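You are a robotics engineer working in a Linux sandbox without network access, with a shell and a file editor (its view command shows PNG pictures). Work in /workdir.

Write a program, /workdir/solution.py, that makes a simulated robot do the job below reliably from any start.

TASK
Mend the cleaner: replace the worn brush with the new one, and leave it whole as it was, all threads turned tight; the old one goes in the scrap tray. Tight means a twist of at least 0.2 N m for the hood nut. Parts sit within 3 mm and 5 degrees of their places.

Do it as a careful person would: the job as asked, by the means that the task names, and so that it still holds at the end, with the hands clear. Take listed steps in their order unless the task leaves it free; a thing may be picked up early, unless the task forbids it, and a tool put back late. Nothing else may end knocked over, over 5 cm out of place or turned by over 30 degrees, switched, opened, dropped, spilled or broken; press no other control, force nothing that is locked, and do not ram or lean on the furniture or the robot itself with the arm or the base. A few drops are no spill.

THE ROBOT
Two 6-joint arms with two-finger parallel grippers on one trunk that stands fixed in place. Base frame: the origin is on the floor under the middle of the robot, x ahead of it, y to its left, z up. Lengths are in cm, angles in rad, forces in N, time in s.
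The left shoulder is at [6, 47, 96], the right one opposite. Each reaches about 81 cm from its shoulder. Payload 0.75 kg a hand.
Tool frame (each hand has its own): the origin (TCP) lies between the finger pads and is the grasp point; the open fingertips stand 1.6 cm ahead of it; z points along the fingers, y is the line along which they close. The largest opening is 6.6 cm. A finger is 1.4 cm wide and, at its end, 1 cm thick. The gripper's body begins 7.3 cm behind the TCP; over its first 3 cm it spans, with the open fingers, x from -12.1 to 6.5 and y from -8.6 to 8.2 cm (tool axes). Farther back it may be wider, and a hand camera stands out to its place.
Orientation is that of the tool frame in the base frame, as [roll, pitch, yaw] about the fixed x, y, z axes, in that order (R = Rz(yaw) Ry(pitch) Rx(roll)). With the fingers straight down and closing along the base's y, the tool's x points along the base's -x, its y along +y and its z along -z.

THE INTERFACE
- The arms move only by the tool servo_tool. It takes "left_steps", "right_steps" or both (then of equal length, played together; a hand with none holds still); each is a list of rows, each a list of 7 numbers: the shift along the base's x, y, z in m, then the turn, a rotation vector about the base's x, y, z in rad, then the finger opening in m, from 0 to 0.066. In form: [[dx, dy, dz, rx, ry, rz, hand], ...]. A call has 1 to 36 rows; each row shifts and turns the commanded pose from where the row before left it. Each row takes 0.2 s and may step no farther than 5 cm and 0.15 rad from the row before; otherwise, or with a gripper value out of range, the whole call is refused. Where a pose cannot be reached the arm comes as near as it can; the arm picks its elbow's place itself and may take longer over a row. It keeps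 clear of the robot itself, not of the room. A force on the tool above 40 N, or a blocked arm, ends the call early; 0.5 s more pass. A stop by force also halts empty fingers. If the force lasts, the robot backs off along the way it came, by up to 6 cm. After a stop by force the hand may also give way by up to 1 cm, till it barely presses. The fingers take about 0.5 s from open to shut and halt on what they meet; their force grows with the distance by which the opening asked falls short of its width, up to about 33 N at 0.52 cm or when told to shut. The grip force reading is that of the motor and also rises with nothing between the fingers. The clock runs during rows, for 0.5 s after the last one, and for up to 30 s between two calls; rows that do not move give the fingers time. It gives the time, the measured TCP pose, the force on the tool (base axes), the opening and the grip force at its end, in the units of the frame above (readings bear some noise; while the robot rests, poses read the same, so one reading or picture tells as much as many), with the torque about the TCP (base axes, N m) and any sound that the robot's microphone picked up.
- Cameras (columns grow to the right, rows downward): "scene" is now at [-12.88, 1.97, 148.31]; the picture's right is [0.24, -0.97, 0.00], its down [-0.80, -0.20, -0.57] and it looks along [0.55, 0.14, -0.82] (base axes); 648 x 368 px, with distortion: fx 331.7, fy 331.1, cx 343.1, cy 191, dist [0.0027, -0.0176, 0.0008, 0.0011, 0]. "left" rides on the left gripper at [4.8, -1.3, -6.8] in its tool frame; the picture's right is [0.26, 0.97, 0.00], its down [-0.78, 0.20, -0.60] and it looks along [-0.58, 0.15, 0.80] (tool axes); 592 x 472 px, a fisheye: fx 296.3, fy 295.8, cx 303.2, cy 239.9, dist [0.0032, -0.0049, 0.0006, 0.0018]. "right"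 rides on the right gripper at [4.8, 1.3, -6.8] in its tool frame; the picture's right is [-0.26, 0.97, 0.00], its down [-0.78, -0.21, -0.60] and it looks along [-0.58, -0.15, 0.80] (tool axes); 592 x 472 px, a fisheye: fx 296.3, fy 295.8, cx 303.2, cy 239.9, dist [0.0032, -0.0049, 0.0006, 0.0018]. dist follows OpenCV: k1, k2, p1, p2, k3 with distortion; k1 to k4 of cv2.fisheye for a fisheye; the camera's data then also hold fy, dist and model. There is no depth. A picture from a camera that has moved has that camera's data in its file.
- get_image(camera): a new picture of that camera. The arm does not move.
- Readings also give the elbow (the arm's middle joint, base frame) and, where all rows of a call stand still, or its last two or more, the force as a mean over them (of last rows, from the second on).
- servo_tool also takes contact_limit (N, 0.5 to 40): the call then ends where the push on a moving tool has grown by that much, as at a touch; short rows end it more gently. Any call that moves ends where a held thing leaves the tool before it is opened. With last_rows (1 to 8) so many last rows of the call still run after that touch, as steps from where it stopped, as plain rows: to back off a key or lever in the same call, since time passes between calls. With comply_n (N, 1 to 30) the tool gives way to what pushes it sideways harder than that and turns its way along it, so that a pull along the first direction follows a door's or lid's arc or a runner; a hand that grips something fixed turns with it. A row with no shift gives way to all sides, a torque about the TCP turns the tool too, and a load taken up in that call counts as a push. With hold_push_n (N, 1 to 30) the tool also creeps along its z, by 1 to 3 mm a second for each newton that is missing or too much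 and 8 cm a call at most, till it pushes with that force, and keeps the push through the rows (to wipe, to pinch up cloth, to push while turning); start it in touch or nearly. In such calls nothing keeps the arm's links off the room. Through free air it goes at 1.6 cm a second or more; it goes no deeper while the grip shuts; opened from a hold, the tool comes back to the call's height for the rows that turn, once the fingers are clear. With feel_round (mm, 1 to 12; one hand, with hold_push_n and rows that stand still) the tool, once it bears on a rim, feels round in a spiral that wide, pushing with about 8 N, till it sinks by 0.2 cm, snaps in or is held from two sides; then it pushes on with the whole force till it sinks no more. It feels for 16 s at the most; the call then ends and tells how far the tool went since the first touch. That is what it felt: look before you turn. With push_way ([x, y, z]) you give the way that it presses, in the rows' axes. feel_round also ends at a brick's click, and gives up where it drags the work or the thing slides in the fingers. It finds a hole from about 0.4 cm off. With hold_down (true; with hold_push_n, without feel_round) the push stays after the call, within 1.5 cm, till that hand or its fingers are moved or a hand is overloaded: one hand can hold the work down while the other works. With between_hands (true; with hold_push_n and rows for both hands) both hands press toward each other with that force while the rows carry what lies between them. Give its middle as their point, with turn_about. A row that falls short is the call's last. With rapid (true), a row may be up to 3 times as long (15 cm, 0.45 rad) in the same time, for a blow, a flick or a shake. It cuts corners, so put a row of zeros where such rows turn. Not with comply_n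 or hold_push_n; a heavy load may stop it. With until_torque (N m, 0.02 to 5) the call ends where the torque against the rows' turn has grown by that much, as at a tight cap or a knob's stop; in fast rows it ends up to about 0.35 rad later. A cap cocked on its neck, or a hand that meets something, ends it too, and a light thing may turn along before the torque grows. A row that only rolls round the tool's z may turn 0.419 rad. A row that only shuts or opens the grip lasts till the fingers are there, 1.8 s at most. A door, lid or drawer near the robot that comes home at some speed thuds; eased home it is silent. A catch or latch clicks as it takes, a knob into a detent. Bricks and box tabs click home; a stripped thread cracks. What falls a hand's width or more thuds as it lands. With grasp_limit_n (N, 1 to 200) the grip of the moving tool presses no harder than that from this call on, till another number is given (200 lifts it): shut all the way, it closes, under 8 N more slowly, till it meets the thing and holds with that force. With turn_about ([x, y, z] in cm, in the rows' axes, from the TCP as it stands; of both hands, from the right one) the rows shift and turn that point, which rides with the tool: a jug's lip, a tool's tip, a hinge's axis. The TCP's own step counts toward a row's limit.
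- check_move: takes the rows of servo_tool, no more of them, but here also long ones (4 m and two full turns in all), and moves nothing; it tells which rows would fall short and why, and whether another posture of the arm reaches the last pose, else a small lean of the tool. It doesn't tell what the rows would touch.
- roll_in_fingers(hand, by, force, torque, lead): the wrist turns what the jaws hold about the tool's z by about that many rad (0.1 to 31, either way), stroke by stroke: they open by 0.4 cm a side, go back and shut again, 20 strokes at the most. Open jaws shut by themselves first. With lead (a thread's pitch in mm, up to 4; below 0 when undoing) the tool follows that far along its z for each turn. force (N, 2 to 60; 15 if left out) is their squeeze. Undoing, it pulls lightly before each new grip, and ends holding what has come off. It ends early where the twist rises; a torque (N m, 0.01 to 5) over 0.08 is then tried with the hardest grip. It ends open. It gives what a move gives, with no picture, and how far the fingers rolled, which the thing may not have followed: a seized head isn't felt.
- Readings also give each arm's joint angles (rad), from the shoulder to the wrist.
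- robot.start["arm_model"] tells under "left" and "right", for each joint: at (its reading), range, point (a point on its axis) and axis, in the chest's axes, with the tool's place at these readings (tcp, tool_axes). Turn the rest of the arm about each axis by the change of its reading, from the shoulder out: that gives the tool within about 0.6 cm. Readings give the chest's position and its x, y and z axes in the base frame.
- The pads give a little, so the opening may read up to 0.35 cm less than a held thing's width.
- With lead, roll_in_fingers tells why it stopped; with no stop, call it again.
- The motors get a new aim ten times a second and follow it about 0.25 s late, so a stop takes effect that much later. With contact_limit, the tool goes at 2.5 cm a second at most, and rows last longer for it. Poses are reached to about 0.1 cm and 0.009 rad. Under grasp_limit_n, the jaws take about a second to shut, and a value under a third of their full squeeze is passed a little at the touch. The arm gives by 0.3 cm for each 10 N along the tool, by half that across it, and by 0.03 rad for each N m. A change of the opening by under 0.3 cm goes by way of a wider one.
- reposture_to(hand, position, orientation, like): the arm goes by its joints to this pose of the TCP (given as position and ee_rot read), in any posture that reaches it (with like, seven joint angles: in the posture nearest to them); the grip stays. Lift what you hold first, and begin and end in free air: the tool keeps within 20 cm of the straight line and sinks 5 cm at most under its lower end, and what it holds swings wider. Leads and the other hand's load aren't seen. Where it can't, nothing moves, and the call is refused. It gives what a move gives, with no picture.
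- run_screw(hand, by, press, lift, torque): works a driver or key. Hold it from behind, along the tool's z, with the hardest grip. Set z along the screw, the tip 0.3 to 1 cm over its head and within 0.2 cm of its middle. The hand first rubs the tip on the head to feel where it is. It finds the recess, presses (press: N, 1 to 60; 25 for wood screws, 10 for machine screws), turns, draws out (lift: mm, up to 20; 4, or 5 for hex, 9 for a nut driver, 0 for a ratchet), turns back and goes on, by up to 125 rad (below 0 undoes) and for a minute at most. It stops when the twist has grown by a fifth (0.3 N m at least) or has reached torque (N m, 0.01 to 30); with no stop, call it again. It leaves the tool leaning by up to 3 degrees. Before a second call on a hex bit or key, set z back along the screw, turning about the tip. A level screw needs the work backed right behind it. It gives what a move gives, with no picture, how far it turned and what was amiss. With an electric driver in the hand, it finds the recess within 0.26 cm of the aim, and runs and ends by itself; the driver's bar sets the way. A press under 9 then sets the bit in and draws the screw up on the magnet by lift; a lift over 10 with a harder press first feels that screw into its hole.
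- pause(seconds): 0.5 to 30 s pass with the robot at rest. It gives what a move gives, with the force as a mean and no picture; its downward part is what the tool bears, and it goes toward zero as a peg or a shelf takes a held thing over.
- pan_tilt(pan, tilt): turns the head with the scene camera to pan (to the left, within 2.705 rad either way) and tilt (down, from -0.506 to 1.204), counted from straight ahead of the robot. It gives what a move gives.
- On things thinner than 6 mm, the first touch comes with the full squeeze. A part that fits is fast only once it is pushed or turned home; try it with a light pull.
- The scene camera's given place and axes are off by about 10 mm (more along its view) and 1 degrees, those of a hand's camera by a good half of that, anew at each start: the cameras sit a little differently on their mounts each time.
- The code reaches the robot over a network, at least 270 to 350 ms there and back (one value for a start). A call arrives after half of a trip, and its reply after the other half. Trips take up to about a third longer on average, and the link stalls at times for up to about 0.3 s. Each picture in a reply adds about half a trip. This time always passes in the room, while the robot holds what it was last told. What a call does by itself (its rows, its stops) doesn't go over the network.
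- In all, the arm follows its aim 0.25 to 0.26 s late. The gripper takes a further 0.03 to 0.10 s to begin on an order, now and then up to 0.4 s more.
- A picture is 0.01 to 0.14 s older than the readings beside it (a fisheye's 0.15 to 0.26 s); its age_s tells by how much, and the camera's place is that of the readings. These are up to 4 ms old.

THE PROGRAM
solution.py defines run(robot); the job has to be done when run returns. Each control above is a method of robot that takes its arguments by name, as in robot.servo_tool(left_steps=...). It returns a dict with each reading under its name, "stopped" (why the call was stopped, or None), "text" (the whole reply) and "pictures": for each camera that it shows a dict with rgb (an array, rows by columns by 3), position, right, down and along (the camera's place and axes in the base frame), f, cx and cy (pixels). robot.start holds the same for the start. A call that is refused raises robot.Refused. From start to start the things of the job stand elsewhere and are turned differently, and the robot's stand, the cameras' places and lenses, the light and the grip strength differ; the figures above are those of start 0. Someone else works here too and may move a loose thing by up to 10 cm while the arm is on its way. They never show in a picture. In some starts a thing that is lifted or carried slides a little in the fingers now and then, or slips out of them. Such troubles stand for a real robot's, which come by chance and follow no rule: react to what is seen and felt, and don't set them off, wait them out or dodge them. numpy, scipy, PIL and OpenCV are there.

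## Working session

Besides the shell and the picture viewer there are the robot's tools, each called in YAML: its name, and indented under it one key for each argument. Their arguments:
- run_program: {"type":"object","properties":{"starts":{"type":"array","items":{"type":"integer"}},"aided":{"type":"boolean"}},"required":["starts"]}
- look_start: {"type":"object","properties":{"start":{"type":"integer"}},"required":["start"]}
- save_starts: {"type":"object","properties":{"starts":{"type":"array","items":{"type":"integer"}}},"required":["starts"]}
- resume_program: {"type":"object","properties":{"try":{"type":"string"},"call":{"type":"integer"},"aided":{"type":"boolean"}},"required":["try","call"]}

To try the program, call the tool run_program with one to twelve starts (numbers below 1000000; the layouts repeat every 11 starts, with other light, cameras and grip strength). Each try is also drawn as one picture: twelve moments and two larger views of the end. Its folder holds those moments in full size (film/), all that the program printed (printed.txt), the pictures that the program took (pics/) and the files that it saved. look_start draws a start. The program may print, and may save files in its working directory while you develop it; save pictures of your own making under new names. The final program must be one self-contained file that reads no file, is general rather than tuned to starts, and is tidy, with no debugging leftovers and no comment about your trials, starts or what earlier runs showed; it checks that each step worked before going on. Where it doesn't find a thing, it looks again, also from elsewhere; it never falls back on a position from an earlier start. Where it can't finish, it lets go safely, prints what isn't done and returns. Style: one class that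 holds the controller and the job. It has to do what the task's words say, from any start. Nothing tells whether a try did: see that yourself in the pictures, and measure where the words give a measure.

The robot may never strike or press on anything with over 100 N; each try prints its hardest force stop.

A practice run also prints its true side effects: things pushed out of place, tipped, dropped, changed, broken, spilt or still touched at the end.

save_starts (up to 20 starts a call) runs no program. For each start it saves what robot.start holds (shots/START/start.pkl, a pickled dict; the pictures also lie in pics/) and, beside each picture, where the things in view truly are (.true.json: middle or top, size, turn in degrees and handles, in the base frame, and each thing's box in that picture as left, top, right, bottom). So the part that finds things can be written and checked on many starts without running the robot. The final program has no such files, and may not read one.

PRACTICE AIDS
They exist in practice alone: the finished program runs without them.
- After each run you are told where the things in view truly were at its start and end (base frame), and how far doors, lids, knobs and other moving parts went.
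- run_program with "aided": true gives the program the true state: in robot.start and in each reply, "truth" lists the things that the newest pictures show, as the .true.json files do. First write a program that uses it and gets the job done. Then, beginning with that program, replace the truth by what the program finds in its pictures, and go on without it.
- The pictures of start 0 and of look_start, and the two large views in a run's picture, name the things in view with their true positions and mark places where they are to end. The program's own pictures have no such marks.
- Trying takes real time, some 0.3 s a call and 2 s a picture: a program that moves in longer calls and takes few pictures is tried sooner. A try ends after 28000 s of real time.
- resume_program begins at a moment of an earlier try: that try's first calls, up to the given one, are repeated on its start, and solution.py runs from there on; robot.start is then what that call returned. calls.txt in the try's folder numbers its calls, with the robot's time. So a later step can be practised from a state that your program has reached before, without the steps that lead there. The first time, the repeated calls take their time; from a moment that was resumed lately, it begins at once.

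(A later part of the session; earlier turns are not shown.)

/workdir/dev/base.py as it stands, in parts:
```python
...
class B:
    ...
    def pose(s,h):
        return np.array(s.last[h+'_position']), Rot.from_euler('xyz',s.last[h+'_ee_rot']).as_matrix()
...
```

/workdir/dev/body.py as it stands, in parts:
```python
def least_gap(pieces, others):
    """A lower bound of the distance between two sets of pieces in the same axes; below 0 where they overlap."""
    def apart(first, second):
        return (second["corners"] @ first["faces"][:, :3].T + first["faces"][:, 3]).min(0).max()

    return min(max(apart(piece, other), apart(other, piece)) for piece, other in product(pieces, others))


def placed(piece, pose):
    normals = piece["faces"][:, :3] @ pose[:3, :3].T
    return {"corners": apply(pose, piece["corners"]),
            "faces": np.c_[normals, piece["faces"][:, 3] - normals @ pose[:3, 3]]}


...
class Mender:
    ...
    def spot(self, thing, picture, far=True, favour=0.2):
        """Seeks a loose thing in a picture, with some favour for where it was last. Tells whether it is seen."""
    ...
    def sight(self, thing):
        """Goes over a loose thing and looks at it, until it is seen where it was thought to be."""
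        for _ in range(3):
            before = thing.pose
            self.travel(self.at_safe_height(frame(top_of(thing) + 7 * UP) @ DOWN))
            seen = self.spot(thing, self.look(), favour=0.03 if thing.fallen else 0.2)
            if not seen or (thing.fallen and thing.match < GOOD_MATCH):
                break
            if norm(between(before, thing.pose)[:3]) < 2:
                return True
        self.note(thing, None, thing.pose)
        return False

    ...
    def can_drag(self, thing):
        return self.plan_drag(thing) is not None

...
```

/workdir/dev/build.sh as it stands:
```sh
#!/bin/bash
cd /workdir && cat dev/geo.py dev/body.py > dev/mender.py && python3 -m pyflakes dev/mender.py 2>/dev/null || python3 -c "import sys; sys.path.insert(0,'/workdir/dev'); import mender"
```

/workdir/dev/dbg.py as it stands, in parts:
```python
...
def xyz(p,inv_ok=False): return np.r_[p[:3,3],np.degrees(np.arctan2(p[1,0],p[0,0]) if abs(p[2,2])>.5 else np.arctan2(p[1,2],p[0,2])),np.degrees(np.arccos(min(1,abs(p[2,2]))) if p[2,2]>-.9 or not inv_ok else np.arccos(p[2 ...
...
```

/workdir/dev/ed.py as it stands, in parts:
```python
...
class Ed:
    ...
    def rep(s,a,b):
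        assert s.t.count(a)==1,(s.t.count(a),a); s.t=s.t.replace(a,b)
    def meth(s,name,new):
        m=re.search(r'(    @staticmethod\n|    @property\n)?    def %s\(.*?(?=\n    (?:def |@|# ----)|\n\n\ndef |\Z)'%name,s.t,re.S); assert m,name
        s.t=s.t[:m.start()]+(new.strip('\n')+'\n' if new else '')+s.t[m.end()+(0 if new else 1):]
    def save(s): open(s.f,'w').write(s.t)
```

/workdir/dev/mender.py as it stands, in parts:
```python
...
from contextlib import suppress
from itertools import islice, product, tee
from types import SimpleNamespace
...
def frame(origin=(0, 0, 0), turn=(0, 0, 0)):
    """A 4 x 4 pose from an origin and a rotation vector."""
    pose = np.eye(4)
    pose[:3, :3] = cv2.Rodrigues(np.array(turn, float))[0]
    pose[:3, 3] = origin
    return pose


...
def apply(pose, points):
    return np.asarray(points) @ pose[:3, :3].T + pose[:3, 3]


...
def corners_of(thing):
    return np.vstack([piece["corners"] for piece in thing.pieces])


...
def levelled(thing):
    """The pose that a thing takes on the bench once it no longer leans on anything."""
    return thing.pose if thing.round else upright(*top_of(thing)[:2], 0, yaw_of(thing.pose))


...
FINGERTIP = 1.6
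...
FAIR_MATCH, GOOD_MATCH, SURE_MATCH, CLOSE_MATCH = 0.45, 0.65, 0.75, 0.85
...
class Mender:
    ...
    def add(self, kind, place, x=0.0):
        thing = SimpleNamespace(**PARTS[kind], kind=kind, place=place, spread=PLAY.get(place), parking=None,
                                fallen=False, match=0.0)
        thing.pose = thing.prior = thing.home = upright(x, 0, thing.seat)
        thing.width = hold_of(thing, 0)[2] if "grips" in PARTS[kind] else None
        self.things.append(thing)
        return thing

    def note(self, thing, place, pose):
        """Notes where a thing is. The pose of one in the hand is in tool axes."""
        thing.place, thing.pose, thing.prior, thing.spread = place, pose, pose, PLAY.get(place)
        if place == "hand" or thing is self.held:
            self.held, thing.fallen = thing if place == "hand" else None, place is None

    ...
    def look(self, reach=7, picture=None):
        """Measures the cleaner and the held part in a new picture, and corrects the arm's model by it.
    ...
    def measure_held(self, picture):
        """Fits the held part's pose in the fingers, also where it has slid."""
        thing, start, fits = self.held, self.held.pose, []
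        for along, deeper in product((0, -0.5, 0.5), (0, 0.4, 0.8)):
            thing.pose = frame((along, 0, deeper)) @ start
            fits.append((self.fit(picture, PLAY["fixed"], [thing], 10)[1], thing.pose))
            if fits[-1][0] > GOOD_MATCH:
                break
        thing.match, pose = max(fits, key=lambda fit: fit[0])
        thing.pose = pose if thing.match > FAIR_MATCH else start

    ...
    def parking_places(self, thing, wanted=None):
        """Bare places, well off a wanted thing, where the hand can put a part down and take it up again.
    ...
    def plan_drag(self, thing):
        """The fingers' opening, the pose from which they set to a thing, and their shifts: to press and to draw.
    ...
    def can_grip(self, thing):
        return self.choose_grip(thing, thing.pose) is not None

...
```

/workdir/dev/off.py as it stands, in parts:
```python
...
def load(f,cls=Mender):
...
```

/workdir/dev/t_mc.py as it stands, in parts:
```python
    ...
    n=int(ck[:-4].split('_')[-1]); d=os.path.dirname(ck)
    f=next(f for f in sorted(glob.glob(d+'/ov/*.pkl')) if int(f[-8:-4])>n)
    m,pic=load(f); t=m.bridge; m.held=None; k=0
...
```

```bash
cd /workdir; sed -n 1270,1680p dev/mender.py
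```

```text
                thing.fallen = True
            elif thing is self.hood and not on_side(thing, thing.pose):
                self.glide(frame(5.2 * UP - 4.5 * thing.pose[:3, 2]) @ self.hand, pace=0.4, free=False)
            raise RuntimeError(f"the fingers missed the {thing.kind}")
        axes = grip_axes(thing, thing.pose)
        pose = inv(self.hand) @ thing.pose @ axes
        if thing.round:
            pose = pose @ upright(yaw=np.arctan2(-pose[1, 0], pose[1, 1]))
        return moved(pose, [0, -pose[1, 3], 0, *np.cross(pose[:3, 1], [0, np.sign(pose[1, 1]), 0])]) @ inv(axes)

    def let_go(self, thing, place, pose):
        """Eases the push, opens the fingers and notes where the part now is."""
        self.send([self.joints] * 2)
        self.open_for(thing)
        self.note(thing, place, pose)

    def pick(self, thing):
        """Takes up a part from the cleaner or from where it lies."""
        for _ in range(TRIES):
            self.open_for(thing)
            if thing.place != "cleaner":
                self.find(thing)
            if on_side(thing, thing.pose):
                self.tell_top(thing)
            grip = self.choose_grip(thing, thing.pose)
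            if grip is not None:
                break
            self.make_room(thing)
        else:
            raise RuntimeError(f"the hand has no room at the {thing.kind}")
        lean = np.arctan2(norm(grip[:2, 2]), -grip[2, 2])
        thing.width = HOOD_HEIGHT if on_side(thing, thing.pose) else hold_of(thing, lean)[2].round(2)
        self.open_for(thing)
        hand = thing.pose @ grip
        across = unit(hand[:3, 1] + self.within_reach(hand)[:3, 1])
        depth, back = top_of(thing)[2] - apply(hand, FINGERTIP * UP)[2], unit(UP - across[2] * across)
        self.travel(frame(back * (depth + 1.2)) @ hand)
        picture = self.look()
        if thing.place in LOOSE:
            self.confirm(thing, picture)
        had_fallen, thing.fallen = thing.fallen, True
        self.settle(frame(back * (depth + 0.6)) @ thing.pose @ grip, 0.25, 0.4)
        self.settle(thing.pose @ grip, 0.15, 0.2)
        self.note(thing, "hand", self.close_on(thing, GENTLE_GRIP))
        self.rise()
        self.look()
        if had_fallen and thing.match < (FAIR_MATCH + GOOD_MATCH) / 2:
            self.park(thing)
            thing.fallen = True
            raise RuntimeError(f"the {thing.kind} didn't look right in the fingers")

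    def make_room(self, thing):
        """Moves a parked part that keeps the hand from a thing or bars its way out. Else draws it into the open."""
        for way_out in (self.can_grip, self.can_drag):
            if way_out(thing):
                break
            for other in (*self.nuts, self.bridge, self.guard, self.new_brush, self.hood):
                if other.place == "bench" and other is not thing and self.can_grip(other):
                    other.place = None
                    helps = way_out(thing) and list(islice(self.parking_places(other, thing), 1))
                    other.place = "bench"
                    if helps:
                        self.pick(other)
                        self.park(other, thing)
                        return
        self.drag(thing)

    def drag(self, thing):
        """Draws a loose thing out of a cramped or far place, or off what it leans on, with the fingertips."""
        plan = self.plan_drag(thing)
        if plan is None:
            raise RuntimeError(f"the hand has no room at the {thing.kind}")
        opening, touch, press, shift = plan
        over = UP * (top_of(thing)[2] - apply(touch, FINGERTIP * UP)[2])
        self.set_fingers(opening)
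        self.travel(frame(over + 2 * UP) @ touch)
        self.confirm(thing, self.look())
        self.settle(frame(over + 0.8 * UP) @ touch, 0.2, 0.4)
        for goal in (np.zeros(3), press, press + shift, shift + over + 2 * UP):
            self.glide(frame(goal) @ touch, pace=0.5, free=False)
        self.note(thing, "astray", frame(shift) @ levelled(thing))
        thing.fallen = True

    def confirm(self, thing, picture):
        """Makes sure that a loose thing is still where it was last seen."""
        before = thing.pose
        if not self.spot(thing, picture) or norm(between(before, thing.pose) * [1, 1, 1, 3, 3, 0]) > 1:
            raise RuntimeError(f"the {thing.kind} has moved")

    def put_down(self, places, support=None):
        """Puts the held part down at one of some places on the bench or on a support. The fingertips may land first.

        The hood that is held by its top and its foot is set on an edge, and tips upright as the fingers draw out.
        """
        thing, lift = self.held, frame(0.7 * UP)
        tilts = thing.tilts if thing.round else either_way((0.4, 0), (QUARTER, 0))
        pose = inv(lift) @ self.choose_turn((lift @ place for place in places), tilts, support)
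        self.travel(frame(UP * 3.5) @ self.hand_for(pose))
        picture = self.look()
        if support:
            self.confirm(support, picture)
        hand = self.hand_for(pose)
        tips = apply(hand, [(x, 0, FINGERTIP) for x in (-0.1, 0.9)])[:, 2].min()
        self.glide(frame(-UP * min(0.4, tips + 0.3)) @ hand, pace=0.6, free=False)
        self.let_go(thing, "bench", frame(between(pose, self.world_pose(thing))[:3] * [1, 1, 0]) @ pose)
        if thing.width == HOOD_HEIGHT:
            self.glide(self.hand @ frame(-4.5 * UP), pace=0.5, free=False)
        self.rise()

    def lay_aside(self, thing, wanted=None):
        """Puts the held part down where the bench is bare now."""
        picture = self.take_picture("scene")
        for other in (self.tray, self.new_brush):
            if other.place == "bench":
                self.spot(other, picture)
        self.map_bench(picture)
        self.put_down(islice(self.parking_places(thing, wanted), 0, 200, 5))
        thing.parking, thing.fallen = None, thing.pose[2, 2] < 0.95

    def park(self, thing, wanted=None):
        """Stands the held part on the bench. A tipped one may have to be laid down and taken anew."""
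        for _ in range(TRIES):
            self.lay_aside(thing, wanted)
            if thing.fallen:
                self.find(thing)
            else:
                self.spot(thing, self.look())
            if thing.pose[2, 2] > 0.9:
                return
            self.pick(thing)
        raise RuntimeError(f"the {thing.kind} couldn't be stood up")

    def straighten_grip(self, lean):
        """Parks the held part and takes it anew if the hand leans on it by more than an angle."""
        thing = self.held
        if -thing.pose[2, 2] < np.cos(lean):
            self.park(thing)
            self.pick(thing)

    def scrap(self, thing):
        """Puts the held part in the tray, and looks that it is there."""
        self.straighten_grip(0.6)
        self.find(self.tray)
        self.put_down([self.tray.pose @ frame(0.4 * UP)], self.tray)
        picture = self.look()
        for loose in (self.tray, thing):
            self.spot(loose, picture)
        if np.abs(apply(inv(self.tray.pose), top_of(thing))[:2]).max() > 3.5:
            raise RuntimeError(f"the {thing.kind} isn't in the tray")

    def misfit(self, pose):
        """How far the held part's holes are from where a pose would have them: aside and in height."""
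        holes = holes_of(self.held)
        errors = apply(self.world_pose(self.held), holes) - apply(pose, holes)
        return norm(errors[:, :2], axis=1).max(), errors[:, 2].mean()

    def align(self, pose, aside, height):
        """Brings the held part to a pose, by looking and correcting."""
        for _ in range(8):
            self.look()
            errors = self.misfit(pose)
            if errors[0] < aside and abs(errors[1]) < height:
                return
            self.glide(self.hand_for(pose))

    def lower_to(self, pose):
        """Moves the held part straight down to a pose, as far as it goes, and tells how much is left."""
        self.glide(self.hand_for(pose), pace=0.5, free=False)
        return self.misfit(pose)[1]

    def fit_on(self, thing):
        """Slides the held part down its pins to its seat."""
        self.straighten_grip(0.6)
        home = self.choose_turn([thing.home]) if thing.round else thing.home

        def at(height):
            return frame(UP * (height - thing.seat)) @ home

        self.travel(self.at_safe_height(self.hand_for(home)))
        self.set_fingers(0, FIRM_GRIP)
        if thing.kind == "hood":
            self.align(at(STUD_TOP + 1), 0.25, 0.6)
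            self.glide(self.hand_for(at(thing.entry + 1.2)), pace=1.0, free=False)
        for _ in range(2 * TRIES):
            self.align(at(thing.entry + 0.5), 0.07, 0.25)
            if self.lower_to(at(thing.entry - 1.0)) < 0.45:
                break
            self.glide(self.hand_for(at(thing.entry + 0.5)), free=False)
        else:
            raise RuntimeError(f"the {thing.kind} didn't go on its pins")
        self.lower_to(at(thing.seat - 0.5))
        self.look()
        if self.misfit(home)[1] > 0.3:
            raise RuntimeError(f"the {thing.kind} didn't go down to its seat")
        self.let_go(thing, "cleaner", thing.home)
        self.rise()

    # ---- Nuts

    def rolled(self, pose, angle):
        """The pose, turned about the tool's z until the wrist's roll is at an angle."""
        reached = self.within_reach(pose)
        return self.kinematics(np.r_[self.joints_for(reached)[:5], angle])[0]

    def grip_nut(self, nut, angle):
        """Takes hold of a nut on its stud with the wrist's roll at an angle."""
        grip = nut.home @ self.grip_pose(nut)
        self.open_for(nut)
        self.travel(self.at_safe_height(self.rolled(grip, angle)))
        self.look()
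        self.settle(self.rolled(grip, angle), 0.14, 0.25)
        return self.close_on(nut, FIRM_GRIP)

    def comes_off(self, nut, grip):
        """Pulls lightly on the gripped nut, then eases the pull. One that follows, at once or late, is in the hand."""
        start, jacobian = self.kinematics(self.joints)
        pull = PULL * GIVE * jacobian[2]
        rising = self.joints + np.outer([0, 0.3, 0.7, 1, 1], pull) + np.sign(pull) * self.drive[2]
        for commands in (rising, [self.joints] * 2):
            self.send(commands)
            if self.hand[2, 3] - start[2, 3] > 0.45 and self.is_holding(nut):
                self.note(nut, "hand", grip)
                return True
        return False

    @staticmethod
    def advance(nut, angle):
        """Notes that a nut has gone along its thread by a turn of some angle."""
        height = np.clip(nut.home[2, 3] + PITCH * angle / (2 * np.pi), nut.seat, nut.seat + THREAD)
        nut.home = upright(nut.home[0, 3], 0, height)

    def unscrew(self, nut):
        for _ in range(STROKES):
            grip = self.grip_nut(nut, -ROLL_SPAN)
            if not self.roll(ROLL_SPAN):
                raise RuntimeError(self.reading["stopped"])
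            self.advance(nut, 2 * ROLL_SPAN)
            if nut.home[2, 3] > nut.seat + THREAD - PITCH and self.comes_off(nut, grip):
                self.rise()
                self.look()
                return
            self.let_go(nut, "cleaner", nut.home)
        raise RuntimeError("a nut didn't come off")

    def start_thread(self, nut):
        """Sets the held nut on its stud and turns it until a light pull no longer lifts it."""
        self.straighten_grip(0.15)
        self.advance(nut, np.inf)
        for _ in range(TRIES):
            top = nut.home @ upright(yaw=yaw_of(self.rolled(nut.home @ self.grip_pose(nut), ROLL_SPAN) @ nut.pose))
            self.travel(self.at_safe_height(self.hand_for(top)))
            self.set_fingers(0, FIRM_GRIP)
            self.align(frame(UP * 0.65) @ top, 0.07, 0.25)
            self.lower_to(frame(UP * -0.8) @ top)
            grip = nut.pose
            self.note(nut, "cleaner", nut.home)
            self.roll(-ROLL_SPAN, 0.25)
            if not self.comes_off(nut, grip):
                self.advance(nut, -2 * ROLL_SPAN)
                self.let_go(nut, "cleaner", nut.home)
                return
        raise RuntimeError("a nut didn't take its thread")

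    def twist(self):
        """The torque (N m) with which the wrist turns the held nut down."""
        return -np.dot(self.reading["left_moment"], self.forward(self.joints)[0][:3, 2])

    def turn_tight(self):
        """Turns the gripped nut on in small steps for as long as it resists. Tells whether it has come tight."""
        twists = [0.0] * 6
        for step in range(12):
            if self.command[5] < -ROLL_SPAN - 0.3 or (step > 3 and max(twists[-3:]) < SEATED_TORQUE):
                return False
            self.roll(self.command[5] - 0.04)
            twists.append(self.twist())
            if np.mean(twists[-2:]) > FULL_TORQUE:
                return True
        return np.mean(twists[-6:]) > TIGHT_TORQUE

    def tighten(self, nut):
        """Runs a nut down its thread, stroke by stroke. Tells whether it has come tight, and not short of its seat."""
        for _ in range(STROKES if nut.place == "cleaner" else 0):
            self.grip_nut(nut, ROLL_SPAN)
            tight, stride = False, 0.2 if nut.home[2, 3] < nut.seat + 1.2 * PITCH else 2 * np.pi
            while not tight and self.command[5] > -ROLL_SPAN + 0.01:
                free = self.roll(max(self.command[5] - stride, -ROLL_SPAN), 0.2, until_torque=JAM_TORQUE)
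                if not self.is_holding(nut):
                    raise RuntimeError("the fingers slid off a nut")
                tight = (not free or self.twist() > SEATED_TORQUE) and self.turn_tight()
            seated = tight and nut.home[2, 3] < nut.seat + 3 * PITCH
            self.advance(nut, -np.inf if seated else -2 * ROLL_SPAN)
            self.let_go(nut, "cleaner", nut.home)
            if tight:
                self.rise()
                return seated
        return False

    def screw_on(self, nut):
        """Starts a nut and tightens it. One that jams or only spins is taken off and started again."""
        self.bring(nut, self.start_thread)
        if not self.persist(self.tighten, nut):
            raise RuntimeError("a nut didn't come tight on its seat")

    # ---- The job

    def persist(self, step, *arguments):
        """Does a step; after a mishap, begins it again."""
        for attempt in range(TRIES):
            try:
                if attempt:
                    self.recover()
                return step(*arguments)
            except Exception as mishap:
                if attempt == TRIES - 1:
                    raise RuntimeError(mishap) from mishap
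                print(f"Trying again: {mishap}.")

    def recover(self):
        """Frees the hand after a mishap, and takes it up with what it still holds."""
        if self.held and not self.is_holding():
            self.note(self.held, None, self.world_pose(self.held))
        if not self.held:
            self.send([self.joints] * 2)
            self.set_fingers(self.opening or self.reading["left_finger_gap"] + CLEARANCE)
        with suppress(RuntimeError, self.robot.Refused):
            self.rise()
            if self.joints[4] > LEAST_BEND / 2:
                return
        self.stand_by("left")

    def bring(self, thing, action):
        """Takes a part, unless it is in the hand, and does something with it."""
        if self.held and self.held is not thing:
            self.park(self.held, thing)
        if thing.kind == "nut" and thing.place == "cleaner":
            self.unscrew(thing)
        elif thing is not self.held:
            self.pick(thing)
        action(thing)

    def prepare(self):
        """Finds the cleaner, the tray and the new brush, and plans where the parts can wait."""
        for side in ("right", "left"):
            self.stand_by(side)
        self.calibrate_camera()
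        self.find_cleaner()
        picture = self.scene_view()
        for thing in (self.tray, self.new_brush):
            if not self.spot(thing, picture):
                self.find(thing)
        self.foreign = self.map_bench(picture)
        for thing in (self.hood, self.guard, self.bridge, *self.nuts):
            thing.parking = next(self.parking_places(thing), None)

    def tell_worn_brush(self):
        """Finds the one of the two uncovered brushes that has lost its golden colour."""
        for x, y, yaw in ((0, 6, -1.6), (0, -1, 1.6), (3, 4, -0.8)):
            self.travel(upright(x, y, CLEANER_TOP + 5, yaw) @ DOWN)
            picture = self.look()
            gold = self.colours(picture, self.base, *self.brushes)["gold"]
            ring = rim(1.1, 2.97, 0, 1, 36)[:, :3]
            shares = [np.nanmean([0, *self.seen_at(picture, gold, apply(brush.home, ring))]) for brush in self.brushes]
            if max(shares) > 0.4 and min(shares) < 0.5 * max(shares):
                self.worn_brush = self.brushes[np.argmin(shares)]
                vars(self.worn_brush).update(PARTS["worn brush"], kind="worn brush")
                self.new_brush.home = self.worn_brush.home
                return
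        raise RuntimeError("the worn brush couldn't be told from the good one")

    def inspect(self):
        """Looks over the finished cleaner, from the head and, in doubt, from the hand."""
        if self.scene_view()["match"] < GOOD_MATCH:
            self.travel(upright(-3, -1, CLEANER_TOP + 6, 1.2) @ DOWN)
            if self.look()["match"] < GOOD_MATCH:
                raise RuntimeError("the cleaner doesn't look whole")

    def withdraw(self):
        """Puts down what the hand still holds, and takes the arm away."""
        if self.held:
            self.lay_aside(self.held)
        self.stand_by("left")

    def steps(self):
        covers = (self.guard, self.hood, self.bridge)
        return [("find the cleaner, the new brush and the tray", self.prepare),
                *((f"take off the {part.kind}", self.bring, part, self.park) for part in (*self.nuts, *covers)),
                ("tell the worn brush from the good one", self.tell_worn_brush),
                ("put the worn brush in the tray", lambda: self.bring(self.worn_brush, self.scrap)),
                *((f"fit the {part.kind}", self.bring, part, self.fit_on) for part in (self.new_brush, *covers[::-1])),
                *(("screw a nut on tight", self.screw_on, nut) for nut in self.nuts),
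                ("check the cleaner", self.inspect)]

    def mend(self):
        """Does the job. Where a step fails for good, leaves things safe and tells what isn't done."""
        steps = self.steps()
        try:
            while steps:
                self.persist(*steps[0][1:])
                steps.pop(0)
            print("The cleaner is mended.")
        except RuntimeError as mishap:
            print(f"Stopped: {mishap}. Not done: {'; '.join(step[0] for step in steps)}.")
        try:
            self.persist(self.recover)
            self.persist(self.withdraw)
        except RuntimeError as mishap:
            print(f"The hand isn't clear: {mishap}.")


def run(robot):
    Mender(robot).mend()
```

```bash
cd /workdir; cat dev/t_slid.py; echo ------; cat dev/t_room.py; echo ------; cat dev/off.py; echo -----; cat dev/ed.py; echo ----; cat dev/dbg.py; ls runs | tail -20
```

```text
import os; os.environ['OMP_NUM_THREADS']='1'
from off import *
np.set_printoptions(precision=2,suppress=True,linewidth=200)
for f in '057_start139/ov/0338 057_start139/ov/0357 057_start139/ov/0341'.split():
    m,pic=load(f'/workdir/runs/{f}.pkl'); t=m.held; start=t.pose
    for d in (0,.4,.8,1.2,1.6,2.):
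        t.pose=frame((0,0,d))@start; r=m.fit(pic,PLAY['fixed'],[t],10)[1]; print(f,d,'%.2f'%r,t.pose[:3,3],np.degrees(between(DOWN,t.pose)[3:]))
------
import os; os.environ['OMP_NUM_THREADS']='1'
import time,itertools
from off import *
np.set_printoptions(precision=2,suppress=True,linewidth=200)
m,pic=load('/workdir/runs/057_start114/ov/0256.pkl'); t=m.bridge
for o in m.things: print(o.kind,o.place,xyz(o.pose))
mov=[o for o in (*m.nuts,m.bridge,m.guard,m.new_brush,m.hood) if o.place=='bench' and o is not t]
print([(o.kind,m.can_grip(o),round(least_gap([placed(o.pieces[0],o.pose)],[placed(t.pieces[0],t.pose)]),1),[xyz(p)[[0,1,3]] for p in islice(m.parking_places(o,t),1)]) for o in mov])
for n in (0,1,2):
  for g in itertools.combinations([o for o in mov if o.kind in('brush','hood')],n):
    for o in g: o.place=None
    t0=time.time(); print([o.kind for o in g],m.can_grip(t),list(islice(m.drag_shifts(t),8)),m.can_drag(t),'%.1f'%(time.time()-t0))
    for o in g: o.place='bench'
------
import sys,pickle,glob; sys.path.insert(0,'/workdir/dev')
from mender import *
from dbg import overlay,xyz
def load(f,cls=Mender):
    d=pickle.load(open(f,'rb')); m=cls.__new__(cls); pic=d.pop('pic'); pic['rgb']=cv2.imdecode(d.pop('png'),1); pic['tone']=np.sqrt(pic['rgb'].astype(np.float32)/255+.01)
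    th=[SimpleNamespace(**{**t,**PARTS[t['kind']]}) for t in d['things']]; held=[t for t,h in zip(th,d['held']) if h]
    m.__dict__.update(d); m.things=th; m.held=held[0] if held else None
    m.base,m.hood,m.guard,m.bridge=th[:4]; m.nuts=th[4:6]; m.brushes=th[6:8]; m.new_brush,m.tray=th[8:10]
    for t in th:
        if not hasattr(t,'prior'): t.prior=t.pose
        if not hasattr(t,'fallen'): t.fallen=False
    m.worn_brush=next((t for t in th if t.kind=='worn brush'),None)
    pic.setdefault('cast',np.zeros(3,np.float32))
    if not hasattr(m,'casts'): m.casts={'left':pic['cast'],'scene':pic['cast']}
    if not hasattr(m,'foreign'): m.foreign=np.zeros(len(BENCH),bool)
    return m,pic
-----
import re
class Ed:
    def __init__(s,f='/workdir/dev/body.py'): s.f=f; s.t=open(f).read()
    def rep(s,a,b):
        assert s.t.count(a)==1,(s.t.count(a),a); s.t=s.t.replace(a,b)
    def meth(s,name,new):
        m=re.search(r'(    @staticmethod\n|    @property\n)?    def %s\(.*?(?=\n    (?:def |@|# ----)|\n\n\ndef |\Z)'%name,s.t,re.S); assert m,name
        s.t=s.t[:m.start()]+(new.strip('\n')+'\n' if new else '')+s.t[m.end()+(0 if new else 1):]
    def save(s): open(s.f,'w').write(s.t)
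----
import os
os.environ.setdefault('OMP_NUM_THREADS','1')
import sys, json, pickle, time, traceback, functools, warnings
from mender import *
import mender
np.set_printoptions(precision=2, suppress=True, linewidth=220)
CFG=json.load(open('/workdir/dev/cfg.json')) if os.path.exists('/workdir/dev/cfg.json') else {}
class Proxy:
    def __init__(s,r): s._r=r; s.calls=0; s.start=r.start; s.Refused=r.Refused; s.truth={}; s.on=None
    def __getattr__(s,n):
        f=getattr(s._r,n)
        def g(*a,**k):
            s.calls+=1; out=f(*a,**k)
            if s.on: s.on(n,k,out)
            return out
        return g
def xyz(p,inv_ok=False): return np.r_[p[:3,3],np.degrees(np.arctan2(p[1,0],p[0,0]) if abs(p[2,2])>.5 else np.arctan2(p[1,2],p[0,2])),np.degrees(np.arccos(min(1,abs(p[2,2]))) if p[2,2]>-.9 or not inv_ok else np.arccos(p[2,2].clip(-1,1)))]
def overlay(m,pic,name):
    im=cv2.resize((255*(pic['rgb'][...,::-1]/255.)**0.8).astype(np.uint8),None,fx=1.5,fy=1.5,interpolation=cv2.INTER_CUBIC)
    sc=m.screens(pic)
    for t in m.things:
        if not t.place: continue
        P=m.world_pose(t,pic); pts=m.visible_edges(pic,t,P,sc)[0]
        if not len(pts): continue
        for u in project(pic,apply(inv(pic['pose'])@P,pts)):
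            q=(u+.5)*1.5-.5; cv2.circle(im,(int(q[0]*16),int(q[1]*16)),14,{'hand':(255,0,255),'bench':(0,255,255),'astray':(0,128,255)}.get(t.place,(0,255,0)),-1,cv2.LINE_AA,4)
    cv2.imwrite(name,im,[cv2.IMWRITE_JPEG_QUALITY,80])
class Dbg(Mender):
    depth=0; lastpic=None; step=0
    def __init__(s,robot):
        s.logf=open('log.txt','w'); os.makedirs('ov',exist_ok=True); p=Proxy(robot); p.on=s.on_call; s.seen={}
        if CFG.get('resume') and '/ov/' in CFG['resume']:
            import off; m,pic=off.load(CFG['resume']); s.__dict__.update(m.__dict__); p.calls=pic['n']; s.robot=p; s.reading=robot.start if 't' in robot.start else s.reading
        elif CFG.get('resume'):
            d=pickle.load(open(CFG['resume'],'rb')); p.calls=d.pop('calls'); p.start=d.pop('start'); s.__dict__.update(d); s.robot=p
            for t in s.things: vars(t).update(PARTS[t.kind])
        else: super().__init__(p)
    def say(s,*a): print(f"[{s.robot.calls:4d} {s.reading['t']:6.1f}]"+'  '*s.depth,*a,file=s.logf,flush=True)
    def on_call(s,n,k,out):
        snd=[l for l in out.get('text','').split('\n') if any(w in l.lower() for w in('sound','thud','click','crack','heard'))]
        if out.get('stopped') or snd: s.say('!!',n,out.get('stopped'),snd)
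        if CFG.get('truth'):
            seen={}
            for t in out.get('truth') or []:
                if 'centre' not in t or t['name'] in('leaflet','hold-down bar'): continue
                c=np.array(t['centre'],float); nm=t['name']
                if nm=='brush hood' and not hasattr(s,'W'): s.W=inv(upright(*np.round(c[:2],1),74,np.pi/4))
                if hasattr(s,'W'): seen.setdefault(nm,[]).append((*np.round(apply(s.W,c),2).tolist(),round((t['yaw']+135+180)%360-180,1),t.get('tilt')))
            for nm,v in seen.items():
                if s.seen.get(nm)!=v and 'solar' not in nm and not(s.held and s.held.kind.split()[-1] in nm and not CFG.get('truth')>1): s.say('   TRUE',nm,v)
                s.seen[nm]=v
    def state(s): return {k:v for k,v in s.__dict__.items() if k not in('robot','logf','lastpic','depth')}
    def ckpt(s):
        d=s.state(); d['calls']=s.robot.calls; d['start']={k:v for k,v in s.robot.start.items() if k!='pictures'}; pickle.dump(d,open(f'ck{s.step:02d}_{s.robot.calls}.pkl','wb')); s.say('== step',s.step)
    def take_picture(s,camera='left'):
        pic=super().take_picture(camera); pic['n']=s.robot.calls
        if CFG.get('pkl',1):
            d=s.state(); d['pic']={k:v for k,v in pic.items() if k not in('tone','rgb')}; d['png']=cv2.imencode('.png',pic['rgb'])[1]
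            d['things']=[{k:v for k,v in vars(t).items() if k!='pieces'} for t in s.things]; d['held']=[t is s.held for t in s.things]
            for k in('base','hood','guard','bridge','nuts','brushes','new_brush','tray','worn_brush'): d.pop(k)
            pickle.dump(d,open(f"ov/{pic['n']:04d}.pkl",'wb'))
        return pic
    def look(s,*a,**k):
        h=s.hand; pic=super().look(*a,**k); d=between(h,s.hand)
        s.say('look m=%.2f'%pic['match'],'hand',xyz(s.hand),'corr',d[:3],'%.1fdeg'%np.degrees(norm(d[3:])),*(['held m=%.2f'%s.held.match,s.held.pose[:3,3],np.degrees(between(DOWN,s.held.pose)[3:]) if not s.held.round else np.degrees(s.held.pose[:2,2]),'at',xyz(s.world_pose(s.held))] if s.held else []))
        overlay(s,pic,f"ov/{pic['n']:04d}.jpg"); return pic
    def spot(s,thing,pic,*a,**k):
        r=super().spot(thing,pic,*a,**k); s.say('spot',thing.kind,r,thing.place,'m=%.2f'%getattr(thing,'match',0),xyz(thing.pose,True)); overlay(s,pic,f"ov/{pic['n']:04d}.jpg"); return r
    def try_at(s,thing,place,pose,pic):
        r=super().try_at(thing,place,pose,pic)
        if r>.6 and thing.fallen or r<.75 and not thing.fallen: s.say('try',thing.kind,place,'m=%.2f'%r,xyz(thing.pose))
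        return r
    def fit_cleaner(s,pic,*a,**k):
        r=super().fit_cleaner(pic,*a,**k)
        if k or pic['model']!='fisheye': s.say('fitc m=%.2f'%pic['match'],pic['pose'][:3,3]); overlay(s,pic,f"ov/{pic['n']:04d}.jpg")
        return r
    def search(s,*a,**k):
        t=time.process_time(); r=super().search(*a,**k); s.say('search',len(r),xyz(r[0]) if r else None,'%.1fs'%(time.process_time()-t)); return r
    def follow(s,path,free=True):
        try: super().follow(path,free)
        finally:
            G=s.kinematics(path[-1])[0]; s.say('move' if free else 'push',len(path),xyz(G),'err',between(G,s.hand)[:3],'dq',1e3*(s.joints-path[-1]),'F',np.array(s.reading['left_force']),'gap',s.reading['left_finger_gap'])
    def roll(s,angle,*a,**k):
        r=super().roll(angle,*a,**k); s.say('roll',angle,k,'->%.3f'%s.joints[5],xyz(s.hand),'twist %.2f'%s.twist(),'gap',s.reading['left_finger_gap']); return r
    def set_fingers(s,o,*k):
        super().set_fingers(o,*k); s.say('fingers',o,k,s.reading['left_finger_gap'],s.reading['left_finger_force'],xyz(s.hand))
    def comes_off(s,nut,grip):
        z=s.hand[2,3]; r=super().comes_off(nut,grip); s.say('pull',r,'rise %.2f'%(s.hand[2,3]-z),'F',s.reading['left_force']); return r
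    drop_at=None; carried=0
    def note(s,thing,place,pose):
        if place=='hand' and s.held is None and CFG.get('drop'):
            if not hasattr(s,'rng'): s.rng=np.random.default_rng(int(abs(s.robot.start['left_position'][0]*1e4+s.mount[0,3]*1e6))+CFG.get('seed',0))
            p=CFG['drop'].get(thing.kind,CFG['drop'].get('all',0))
            s.drop_at=s.rng.uniform(*CFG.get('span',(1,40))) if s.rng.random()<p and getattr(thing,'dropped_in',None)!=s.step else None; s.carried=0
        if place=='hand' and s.held is None and CFG.get('fling'):
            if not hasattr(s,'rng'): s.rng=np.random.default_rng(int(abs(s.robot.start['left_position'][0]*1e4+s.mount[0,3]*1e6))+CFG.get('seed',0))
            s.fling=s.rng.random()<CFG['fling'].get(thing.kind,CFG['fling'].get('all',0)) and getattr(thing,'dropped_in',None)!=s.step and not (thing.kind=='nut' and s.step>11 and thing.place=='cleaner')
        super().note(thing,place,pose)
    fling=False
    def rise(s):
        super().rise()
        if s.held and s.fling:
            s.fling=False; t=s.held; t.dropped_in=s.step; h=s.hand; a=s.rng.uniform(0,2*np.pi); d=s.rng.uniform(0,CFG.get('kick',3))
            tilt=s.rng.normal(0,.1,2)*(t.kind!='hood' or .4)
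            try: s.glide(moved(h,np.r_[d*np.cos(a),d*np.sin(a),0,tilt,0]),free=False)
            except RuntimeError: pass
            s.say('DROP',t.kind,'after %.1f'%d,'at',xyz(s.world_pose(t)))
            s.set_fingers(t.width+1); s.set_fingers(0); s.held=None; s.glide(h,free=False); s.held=t
            raise RuntimeError(f'the {t.kind} left the fingers')
    def send(s,commands,**k):
        if s.held and s.drop_at is not None:
            p=s.forward(s.command)[0][:3,3]
            for i,c in enumerate(commands):
                q=s.forward(c)[0][:3,3]; s.carried+=norm(q-p)*(i>0); p=q
                if s.carried>s.drop_at and 0<i<len(commands)-3:
                    s.drop_at=None; rows=[]; s.held.dropped_in=s.step
                    for j,s.command in enumerate(commands[max(0,0):i+3]):
                        aim=s.aim_for(s.command); st,s.aim=between(s.aim,aim),aim
                        rows.append([*(st[:3]/100).tolist(),*st[3:].tolist(),min(6.6,s.held.width+.5)/100 if j>=i else 0.])
                    for f in range(0,len(rows),36): s.reading=s.robot.servo_tool(left_steps=rows[f:f+36])
                    s.say('DROP',s.held.kind,'after %.1f'%s.carried,'at',xyz(s.kinematics(commands[i])[0]@s.held.pose)); s.set_fingers(0); return False
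        return super().send(commands,**k)
    def steps(s):
        def wrap(i,f):
            def g(*a):
                if s.began!=i: s.began=s.step=i; s.ckpt()
                return f(*a)
            return g
        s.began=-1
        return [(d,wrap(i,f),*a) for i,(d,f,*a) in enumerate(super().steps())][s.step:CFG.get('until',99)]
    def withdraw(s):
        s.say('== withdraw'); super().withdraw()
def traced(name):
    def g(s,*a,**k):
        s.say('>',name,*[x.kind for x in a if hasattr(x,'kind')]); s.depth+=1
        try: r=getattr(super(Dbg,s),name)(*a,**k)
        finally: s.depth-=1
        if name=='calibrate_camera': s.say('mount',s.mount[:3,3],cv2.Rodrigues(s.mount[:3,:3])[0].ravel().round(4).tolist())
        if name.startswith('sight'): s.say('stand',r,xyz(inv(s.stand)))
        if name=='tell_worn_brush': s.say('worn',xyz(s.worn_brush.home))
        return r
    setattr(Dbg,name,g)
for n in 'tell_top make_room drag park calibrate_camera sight_cleaner_from_head sight_cleaner_from_hand scene_view find plan_parking pick put_down scrap align fit_on unscrew start_thread tell_worn_brush tighten turn_tight'.split():
    if hasattr(Mender,n): traced(n)
def run(robot):
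    t=time.time(); m=Dbg(robot)
    def shout(x): m.say('MISHAP' if x.startswith('Try') else 'SAYS',x); print(x[:150])
    mender.print=shout
    try:
        if CFG.get('exp'):
            import importlib; importlib.import_module(CFG['exp']).go(m)
        else: m.mend()
    except Exception as e:
        m.say(traceback.format_exc()); print('FAILED at step',m.step,repr(e))
    print('calls',m.robot.calls,'t',m.reading['t'],'real %.0f'%(time.time()-t),'cpu %.0f'%time.process_time())
054_start5
054_start8
055_start10
055_start5
055_start8
056_start10
056_start4
056_start8
057_start110
057_start114
057_start122
057_start124
057_start125
057_start129
057_start132
057_start139
057_start140
057_start168
057_start171
057_start310
```

```bash
cd /workdir/dev; cat > /tmp/e1.py <<'EOF'
import sys; sys.path.insert(0,'/workdir/dev')
from ed import Ed
e=Ed()
e.rep('''        thing, start, fits = self.held, self.held.pose, []
        for along, deeper in product((0, -0.5, 0.5), (0, 0.4, 0.8)):
''','''        thing, start, fits = self.held, self.held.pose, []
        gripped = np.clip(FINGERTIP - apply(start, corners_of(thing))[:, 2].min(), 0.9, 2.1)
        for along, deeper in product((0, -0.5, 0.5), np.arange(0, gripped, 0.4)):
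''')
e.meth('straighten_grip','''
    def renew_grip(self, lean):
        """Parks the held part and takes it anew if the hand leans on it by more than an angle, or it looks amiss."""
        thing = self.held
        if -thing.pose[2, 2] < np.cos(lean) or thing.match < FAIR_MATCH:
            self.park(thing)
            self.pick(thing)
''')
e.t=e.t.replace('straighten_grip','renew_grip')
e.meth('make_room','''
    def make_room(self, thing):
        """Moves a parked part that keeps the hand from a thing or bars its way out, or draws it into the open."""
        movable = [other for other in (*self.nuts, self.bridge, self.guard, self.new_brush, self.hood)
                   if other.place == "bench" and other is not thing and self.can_grip(other)
                   and next(self.parking_places(other, thing), None) is not None]
        for way_out, count in ((self.can_grip, 1), *product([self.can_drag], (0, 1)),
                               *product((self.can_grip, self.can_drag), [2])):
            for group in combinations(movable, count):
                for other in group:
                    other.place = None
                helps = way_out(thing)
                for other in group:
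                    other.place = "bench"
                if helps and group:
                    self.pick(group[0])
                    return self.park(group[0], thing)
                if helps:
                    return self.drag(thing)
        raise RuntimeError(f"the hand has no room at the {thing.kind}")
''')
e.rep('''        for way_out, count in ((self.can_grip, 1), *product([self.can_drag], (0, 1)),
                               *product((self.can_grip, self.can_drag), [2])):
''','''        grip, drag = self.can_grip, self.can_drag
        for way_out, count in ((grip, 1), (drag, 0), (drag, 1), (grip, 2), (drag, 2)):
''')
e.rep('''        plan = self.plan_drag(thing)
        if plan is None:
            raise RuntimeError(f"the hand has no room at the {thing.kind}")
        opening, touch, press, shift = plan
''','''        opening, touch, press, shift = self.plan_drag(thing)
''')
e.save()
g=Ed('/workdir/dev/geo.py'); g.rep('from itertools import islice, product, tee','from itertools import combinations, islice, product, tee'); g.save()
EOF
python /tmp/e1.py && bash build.sh && awk 'length>120' mender.py; cat > t_room2.py <<'EOF'
import os; os.environ['OMP_NUM_THREADS']='1'
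import time
from off import *
np.set_printoptions(precision=2,suppress=True,linewidth=200)
class M(Mender):
    def pick(s,t): print(' pick',t.kind,xyz(t.pose))
    def park(s,t,w=None):
        p=next(s.parking_places(t,w)); s.note(t,'bench',p); print(' park',t.kind,xyz(p))
    def drag(s,t):
        o,touch,press,shift=s.plan_drag(t); print(' drag',o,xyz(touch),press,shift); s.note(t,'astray',frame(shift)@levelled(t))
m,pic=load('/workdir/runs/057_start114/ov/0256.pkl',M); t=m.bridge
for o in m.things: print(o.kind,o.place,xyz(o.pose))
for i in range(5):
    if m.can_grip(t): print('grip'); break
    t0=time.time(); m.make_room(t); print('%.1f s'%(time.time()-t0))
for f in '057_start139/ov/0338 057_start139/ov/0357 057_start139/ov/0341'.split():
    m,pic=load(f'/workdir/runs/{f}.pkl'); t=m.held; a=t.pose[:3,3].copy(); m.look(picture=pic) if 0 else m.measure_held(pic); print(f,a,t.pose[:3,3],t.match)
EOF
python t_room2.py
```

```text
base fixed [ 0. -0. -0.  0.  0.]
hood bench [ 6.   11.84  0.01  0.24  0.38]
guard bench [20.26  4.59  0.07  0.06  0.05]
bridge bench [-6.28  6.83  0.13  5.94  0.03]
nut bench [17.15 10.74  0.02 -0.    0.03]
nut bench [21.86 10.64  0.01  0.03  0.02]
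brush cleaner [-1.68  0.02  4.41  0.    0.  ]
brush cleaner [1.73 0.   4.4  0.   0.  ]
brush bench [-6.    9.63 -0.02  0.08  0.19]
tray bench [-17.94   6.72  -0.24   0.     0.38]
 pick nut [17.15 10.74  0.02 -0.    0.03]
 park nut [17. 10.  0.  0.  0.]
21.0 s
 pick nut [17. 10.  0.  0.  0.]
 park nut [17. 10.  0.  0.  0.]
21.8 s
 pick nut [17. 10.  0.  0.  0.]
 park nut [17. 10.  0.  0.  0.]
23.6 s
 pick nut [17. 10.  0.  0.  0.]
 park nut [17. 10.  0.  0.  0.]
24.5 s
 pick nut [17. 10.  0.  0.  0.]
 park nut [17. 10.  0.  0.  0.]
22.9 s
057_start139/ov/0338 [0.3  0.   5.42] [0.31 0.05 7.24] 0.9181324241086362
057_start139/ov/0357 [0.3  0.   5.42] [0.38 0.04 7.23] 0.8783429969380272
057_start139/ov/0341 [0.3  0.   5.42] [0.3  0.04 7.24] 0.8644775512328721
```

```bash
cd /workdir/dev; cat > t_room3.py <<'EOF'
import os; os.environ['OMP_NUM_THREADS']='1'
import time
from off import *
np.set_printoptions(precision=2,suppress=True,linewidth=200)
m,pic=load('/workdir/runs/057_start114/ov/0256.pkl'); t=m.bridge
mov=[o for o in (*m.nuts,m.bridge,m.guard,m.new_brush,m.hood) if o.place=='bench' and o is not t]
print([(o.kind,m.can_grip(o),round(least_gap([placed(o.pieces[0],o.pose)],[placed(t.pieces[0],t.pose)]),1),[xyz(p)[[0,1,3]] for p in islice(m.parking_places(o,t),1)]) for o in mov])
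for n in (1,2):
  for g in combinations(mov,n):
    old=[o.pose for o in g]
    for o in g: o.place=None
    t0=time.time(); a=(m.can_grip(t),m.can_drag(t)); t1=time.time()
    for o in g: o.place='bench'
    for o in g:
        p=next(m.parking_places(o,t),None)
        if p is not None: o.pose=p
    print([(o.kind,xyz(o.pose)[[0,1,3]]) for o in g],a,(m.can_grip(t),m.can_drag(t)),'%.1f'%(t1-t0))
    for o,p in zip(g,old): o.pose=p
EOF
python t_room3.py
```

```text
[('nut', True, np.float64(15.9), [array([17., 10.,  0.])]), ('nut', True, np.float64(20.5), [array([22., 10.,  0.])]), ('guard', True, np.float64(13.1), [array([21.,  5.,  0.])]), ('brush', True, np.float64(0.1), [array([18., 16.,  0.])]), ('hood', True, np.float64(0.5), [array([-17.,  -7.,   0.])])]
[('nut', array([17., 10.,  0.]))] (False, False) (False, False) 1.2
[('nut', array([22., 10.,  0.]))] (False, False) (False, False) 1.8
[('guard', array([21.,  5.,  0.]))] (False, False) (False, False) 1.5
[('brush', array([18., 16.,  0.]))] (False, False) (False, False) 1.5
[('hood', array([-17.,  -7.,   0.]))] (False, False) (False, False) 1.9
[('nut', array([17., 10.,  0.])), ('nut', array([22., 10.,  0.]))] (False, False) (False, False) 1.3
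[('nut', array([17., 10.,  0.])), ('guard', array([21.,  5.,  0.]))] (False, False) (False, False) 1.5
[('nut', array([17., 10.,  0.])), ('brush', array([18., 16.,  0.]))] (False, False) (False, False) 1.2
[('nut', array([17., 10.,  0.])), ('hood', array([-17.,  -7.,   0.]))] (False, True) (False, False) 2.2
[('nut', array([22., 10.,  0.])), ('guard', array([22., 16.,  0.]))] (False, False) (False, False) 1.3
[('nut', array([22., 10.,  0.])), ('brush', array([18., 16.,  0.]))] (False, False) (False, False) 1.2
[('nut', array([22., 10.,  0.])), ('hood', array([-17.,  -7.,   0.]))] (False, False) (False, False) 2.0
[('guard', array([21.,  5.,  0.])), ('brush', array([18., 16.,  0.]))] (False, False) (False, False) 1.2
[('guard', array([21.,  5.,  0.])), ('hood', array([-17.,  -7.,   0.]))] (False, False) (False, False) 2.0
[('brush', array([18., 16.,  0.])), ('hood', array([-17.,  -7.,   0.]))] (False, True) (False, True) 3.2
```

```bash
cd /workdir/dev; cat > /tmp/e2.py <<'EOF'
import sys; sys.path.insert(0,'/workdir/dev')
from ed import Ed
e=Ed()
e.meth('make_room','''
    def make_room(self, thing):
        """Moves a parked part that keeps the hand from a thing or bars its way out, or draws it into the open."""
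        movable = [other for other in (*self.nuts, self.bridge, self.guard, self.new_brush, self.hood)
                   if other.place == "bench" and other is not thing and self.can_grip(other)]
        grip, drag = self.can_grip, self.can_drag
        for way_out, count in ((grip, 1), (drag, 0), (drag, 1), (grip, 2), (drag, 2)):
            for group in combinations(movable, count):
                if self.opens_way(group, way_out, thing):
                    if group:
                        self.pick(group[0])
                        self.park(group[0], thing)
                    else:
                        self.drag(thing)
                    return
        raise RuntimeError(f"the hand has no room at the {thing.kind}")
''')
e.rep('''    def can_drag(self, thing):
        return self.plan_drag(thing) is not None
''','''    def can_drag(self, thing):
        return self.plan_drag(thing) is not None

    def opens_way(self, others, way_out, thing):
        """Whether a thing would have a way out with some other parts parked well off it."""
        poses = [other.pose for other in others]
        for other in others:
            other.pose = next(self.parking_places(other, thing), other.pose)
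        opened = way_out(thing)
        for other, pose in zip(others, poses):
            other.pose = pose
        return opened
''')
e.save()
EOF
python /tmp/e2.py && bash build.sh && awk 'length>120' mender.py; python t_room2.py; grep -l "make_room" ../runs/*/log.txt
```

```text
base fixed [ 0. -0. -0.  0.  0.]
hood bench [ 6.   11.84  0.01  0.24  0.38]
guard bench [20.26  4.59  0.07  0.06  0.05]
bridge bench [-6.28  6.83  0.13  5.94  0.03]
nut bench [17.15 10.74  0.02 -0.    0.03]
nut bench [21.86 10.64  0.01  0.03  0.02]
brush cleaner [-1.68  0.02  4.41  0.    0.  ]
brush cleaner [1.73 0.   4.4  0.   0.  ]
brush bench [-6.    9.63 -0.02  0.08  0.19]
tray bench [-17.94   6.72  -0.24   0.     0.38]
 pick brush [-6.    9.63 -0.02  0.08  0.19]
 park brush [18. 16.  0.  0.  0.]
64.9 s
 pick hood [ 6.   11.84  0.01  0.24  0.38]
 park hood [-17.  -7.   0.   0.   0.]
27.5 s
 drag 5.28 [-6.29  6.92  2.58 95.94 17.19] [-0.   -0.   -1.43] [-0.49  4.67  0.  ]
20.9 s
grip
057_start139/ov/0338 [0.3  0.   5.42] [0.31 0.05 7.24] 0.9181324241086362
057_start139/ov/0357 [0.3  0.   5.42] [0.38 0.04 7.23] 0.8783429969380272
057_start139/ov/0341 [0.3  0.   5.42] [0.3  0.04 7.24] 0.8644775512328721
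../runs/028_start129/log.txt
../runs/029_start110/log.txt
../runs/029_start132/log.txt
../runs/030_start139/log.txt
../runs/030_start140/log.txt
../runs/030_start141/log.txt
../runs/030_start143/log.txt
../runs/030_start145/log.txt
../runs/030_start146/log.txt
../runs/030_start147/log.txt
../runs/030_start148/log.txt
../runs/030_start159/log.txt
../runs/036_start156/log.txt
../runs/038_start155/log.txt
../runs/040_start150/log.txt
../runs/041_start167/log.txt
../runs/043_start179/log.txt
../runs/043_start181/log.txt
../runs/046_start140/log.txt
../runs/054_start10/log.txt
../runs/054_start3/log.txt
../runs/054_start5/log.txt
../runs/054_start8/log.txt
../runs/057_start114/log.txt
```

```bash
cd /workdir/dev; cat > t_room4.py <<'EOF'
import os,re,sys; os.environ['OMP_NUM_THREADS']='1'
import time
from off import *
np.set_printoptions(precision=1,suppress=True,linewidth=200)
class M(Mender):
    def pick(s,t): s.did='move '+t.kind
    def park(s,t,w=None): pass
    def drag(s,t): s.did='drag'
    def old(self,thing):
        for way_out in (self.can_grip, self.can_drag):
            if way_out(thing):
                return 'drag' if way_out==self.can_drag else 'grip'
            for other in (*self.nuts, self.bridge, self.guard, self.new_brush, self.hood):
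                if other.place == "bench" and other is not thing and self.can_grip(other):
                    other.place = None
                    helps = way_out(thing) and list(islice(self.parking_places(other, thing), 1))
                    other.place = "bench"
                    if helps: return 'move '+other.kind
        return 'none'
runs=sorted(glob.glob('/workdir/runs/*/log.txt'))[int(sys.argv[1])::2]
for lf in runs:
    L=open(lf).read().split('\n'); d=os.path.dirname(lf); seen=set()
    for i,l in enumerate(L):
        if '> make_room' not in l: continue
        n=int(l[1:5]); kind=l.split('make_room ')[1].strip()
        if kind in seen: continue
        seen.add(kind)
        sp=[x for x in L[:i] if 'spot '+kind in x][-1]
        fs=[f for f in sorted(glob.glob(d+'/ov/*.pkl')) if int(f[-8:-4])<=n]
        if not fs: continue
        try: m,pic=load(fs[-1],M)
        except Exception as e: print(d,'ERR',e); continue
        want=np.array(re.findall(r'-?\d+\.\d*',sp.split('[')[-1])[:2],float)
        c=[t for t in m.things if t.kind==kind and t.place!='cleaner']
        if not c: continue
        t=min(c,key=lambda t:norm(t.pose[:2,3]-want))
        try:
            m.look(picture=pic); m.spot(t,pic)
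            if not t.place: print(d[-14:],n,kind,'not seen'); continue
            o=m.old(t)
            if o=='grip': print(d[-14:],n,kind,'grip',flush=True); continue
            try: m.make_room(t)
            except RuntimeError: m.did='none'
            print(d[-14:],n,kind,xyz(t.pose),'old',o,'| new',m.did,flush=True)
        except Exception as e: print(d,'ERR',repr(e))
EOF
(timeout 560 python t_room4.py 0 > /tmp/r0.txt 2>&1 &  timeout 560 python t_room4.py 1 > /tmp/r1.txt 2>&1; wait); cat /tmp/r0.txt /tmp/r1.txt
```

```text
s/028_start129 343 hood grip
s/030_start140 354 bridge [-14.6   7.    0.  -13.5   0.1] old move nut | new move nut
s/030_start140 419 guard [19.5 -0.3  0.   6.   0. ] old move nut | new move nut
s/030_start146 256 guard [20.4  8.9  0.2  0.2  0.1] old drag | new drag
s/030_start148 259 bridge [-1.7 15.   0.1  0.5  0. ] old move hood | new move hood
s/030_start159 309 bridge [-4.6 16.3  0.3 -0.4  0.1] old move hood | new move hood
s/036_start156 144 brush [  9.  -10.9  -0.    0.1   0.1] old none | new none
s/040_start150 103 brush [  4.9  -0.4   5.8 -19.1  82.8] old none | new none
ns/054_start10 248 hood grip
uns/054_start5 224 hood grip
s/029_start110 303 bridge [-20.1  -0.5  -0.1   0.6   0.1] old drag | new drag
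s/029_start132 302 bridge [-16.7 -12.3   1.   -1.5  60. ] old drag | new drag
s/030_start139 381 guard [19.7  0.5 -0.   0.8  0.1] old drag | new drag
s/030_start141 290 bridge [-4.6 16.8  0.1 -0.1  0.2] old move hood | new move hood
s/030_start143 344 guard [15.3 -4.1 -0.1 10.4  0.2] old none | new none
s/030_start145 263 guard [-7.3 14.9 -0.1  2.6  0. ] old move hood | new move hood
s/030_start147 358 bridge [-18.   13.3   0.1   3.8   0.1] old drag | new drag
s/038_start155 145 brush grip
```

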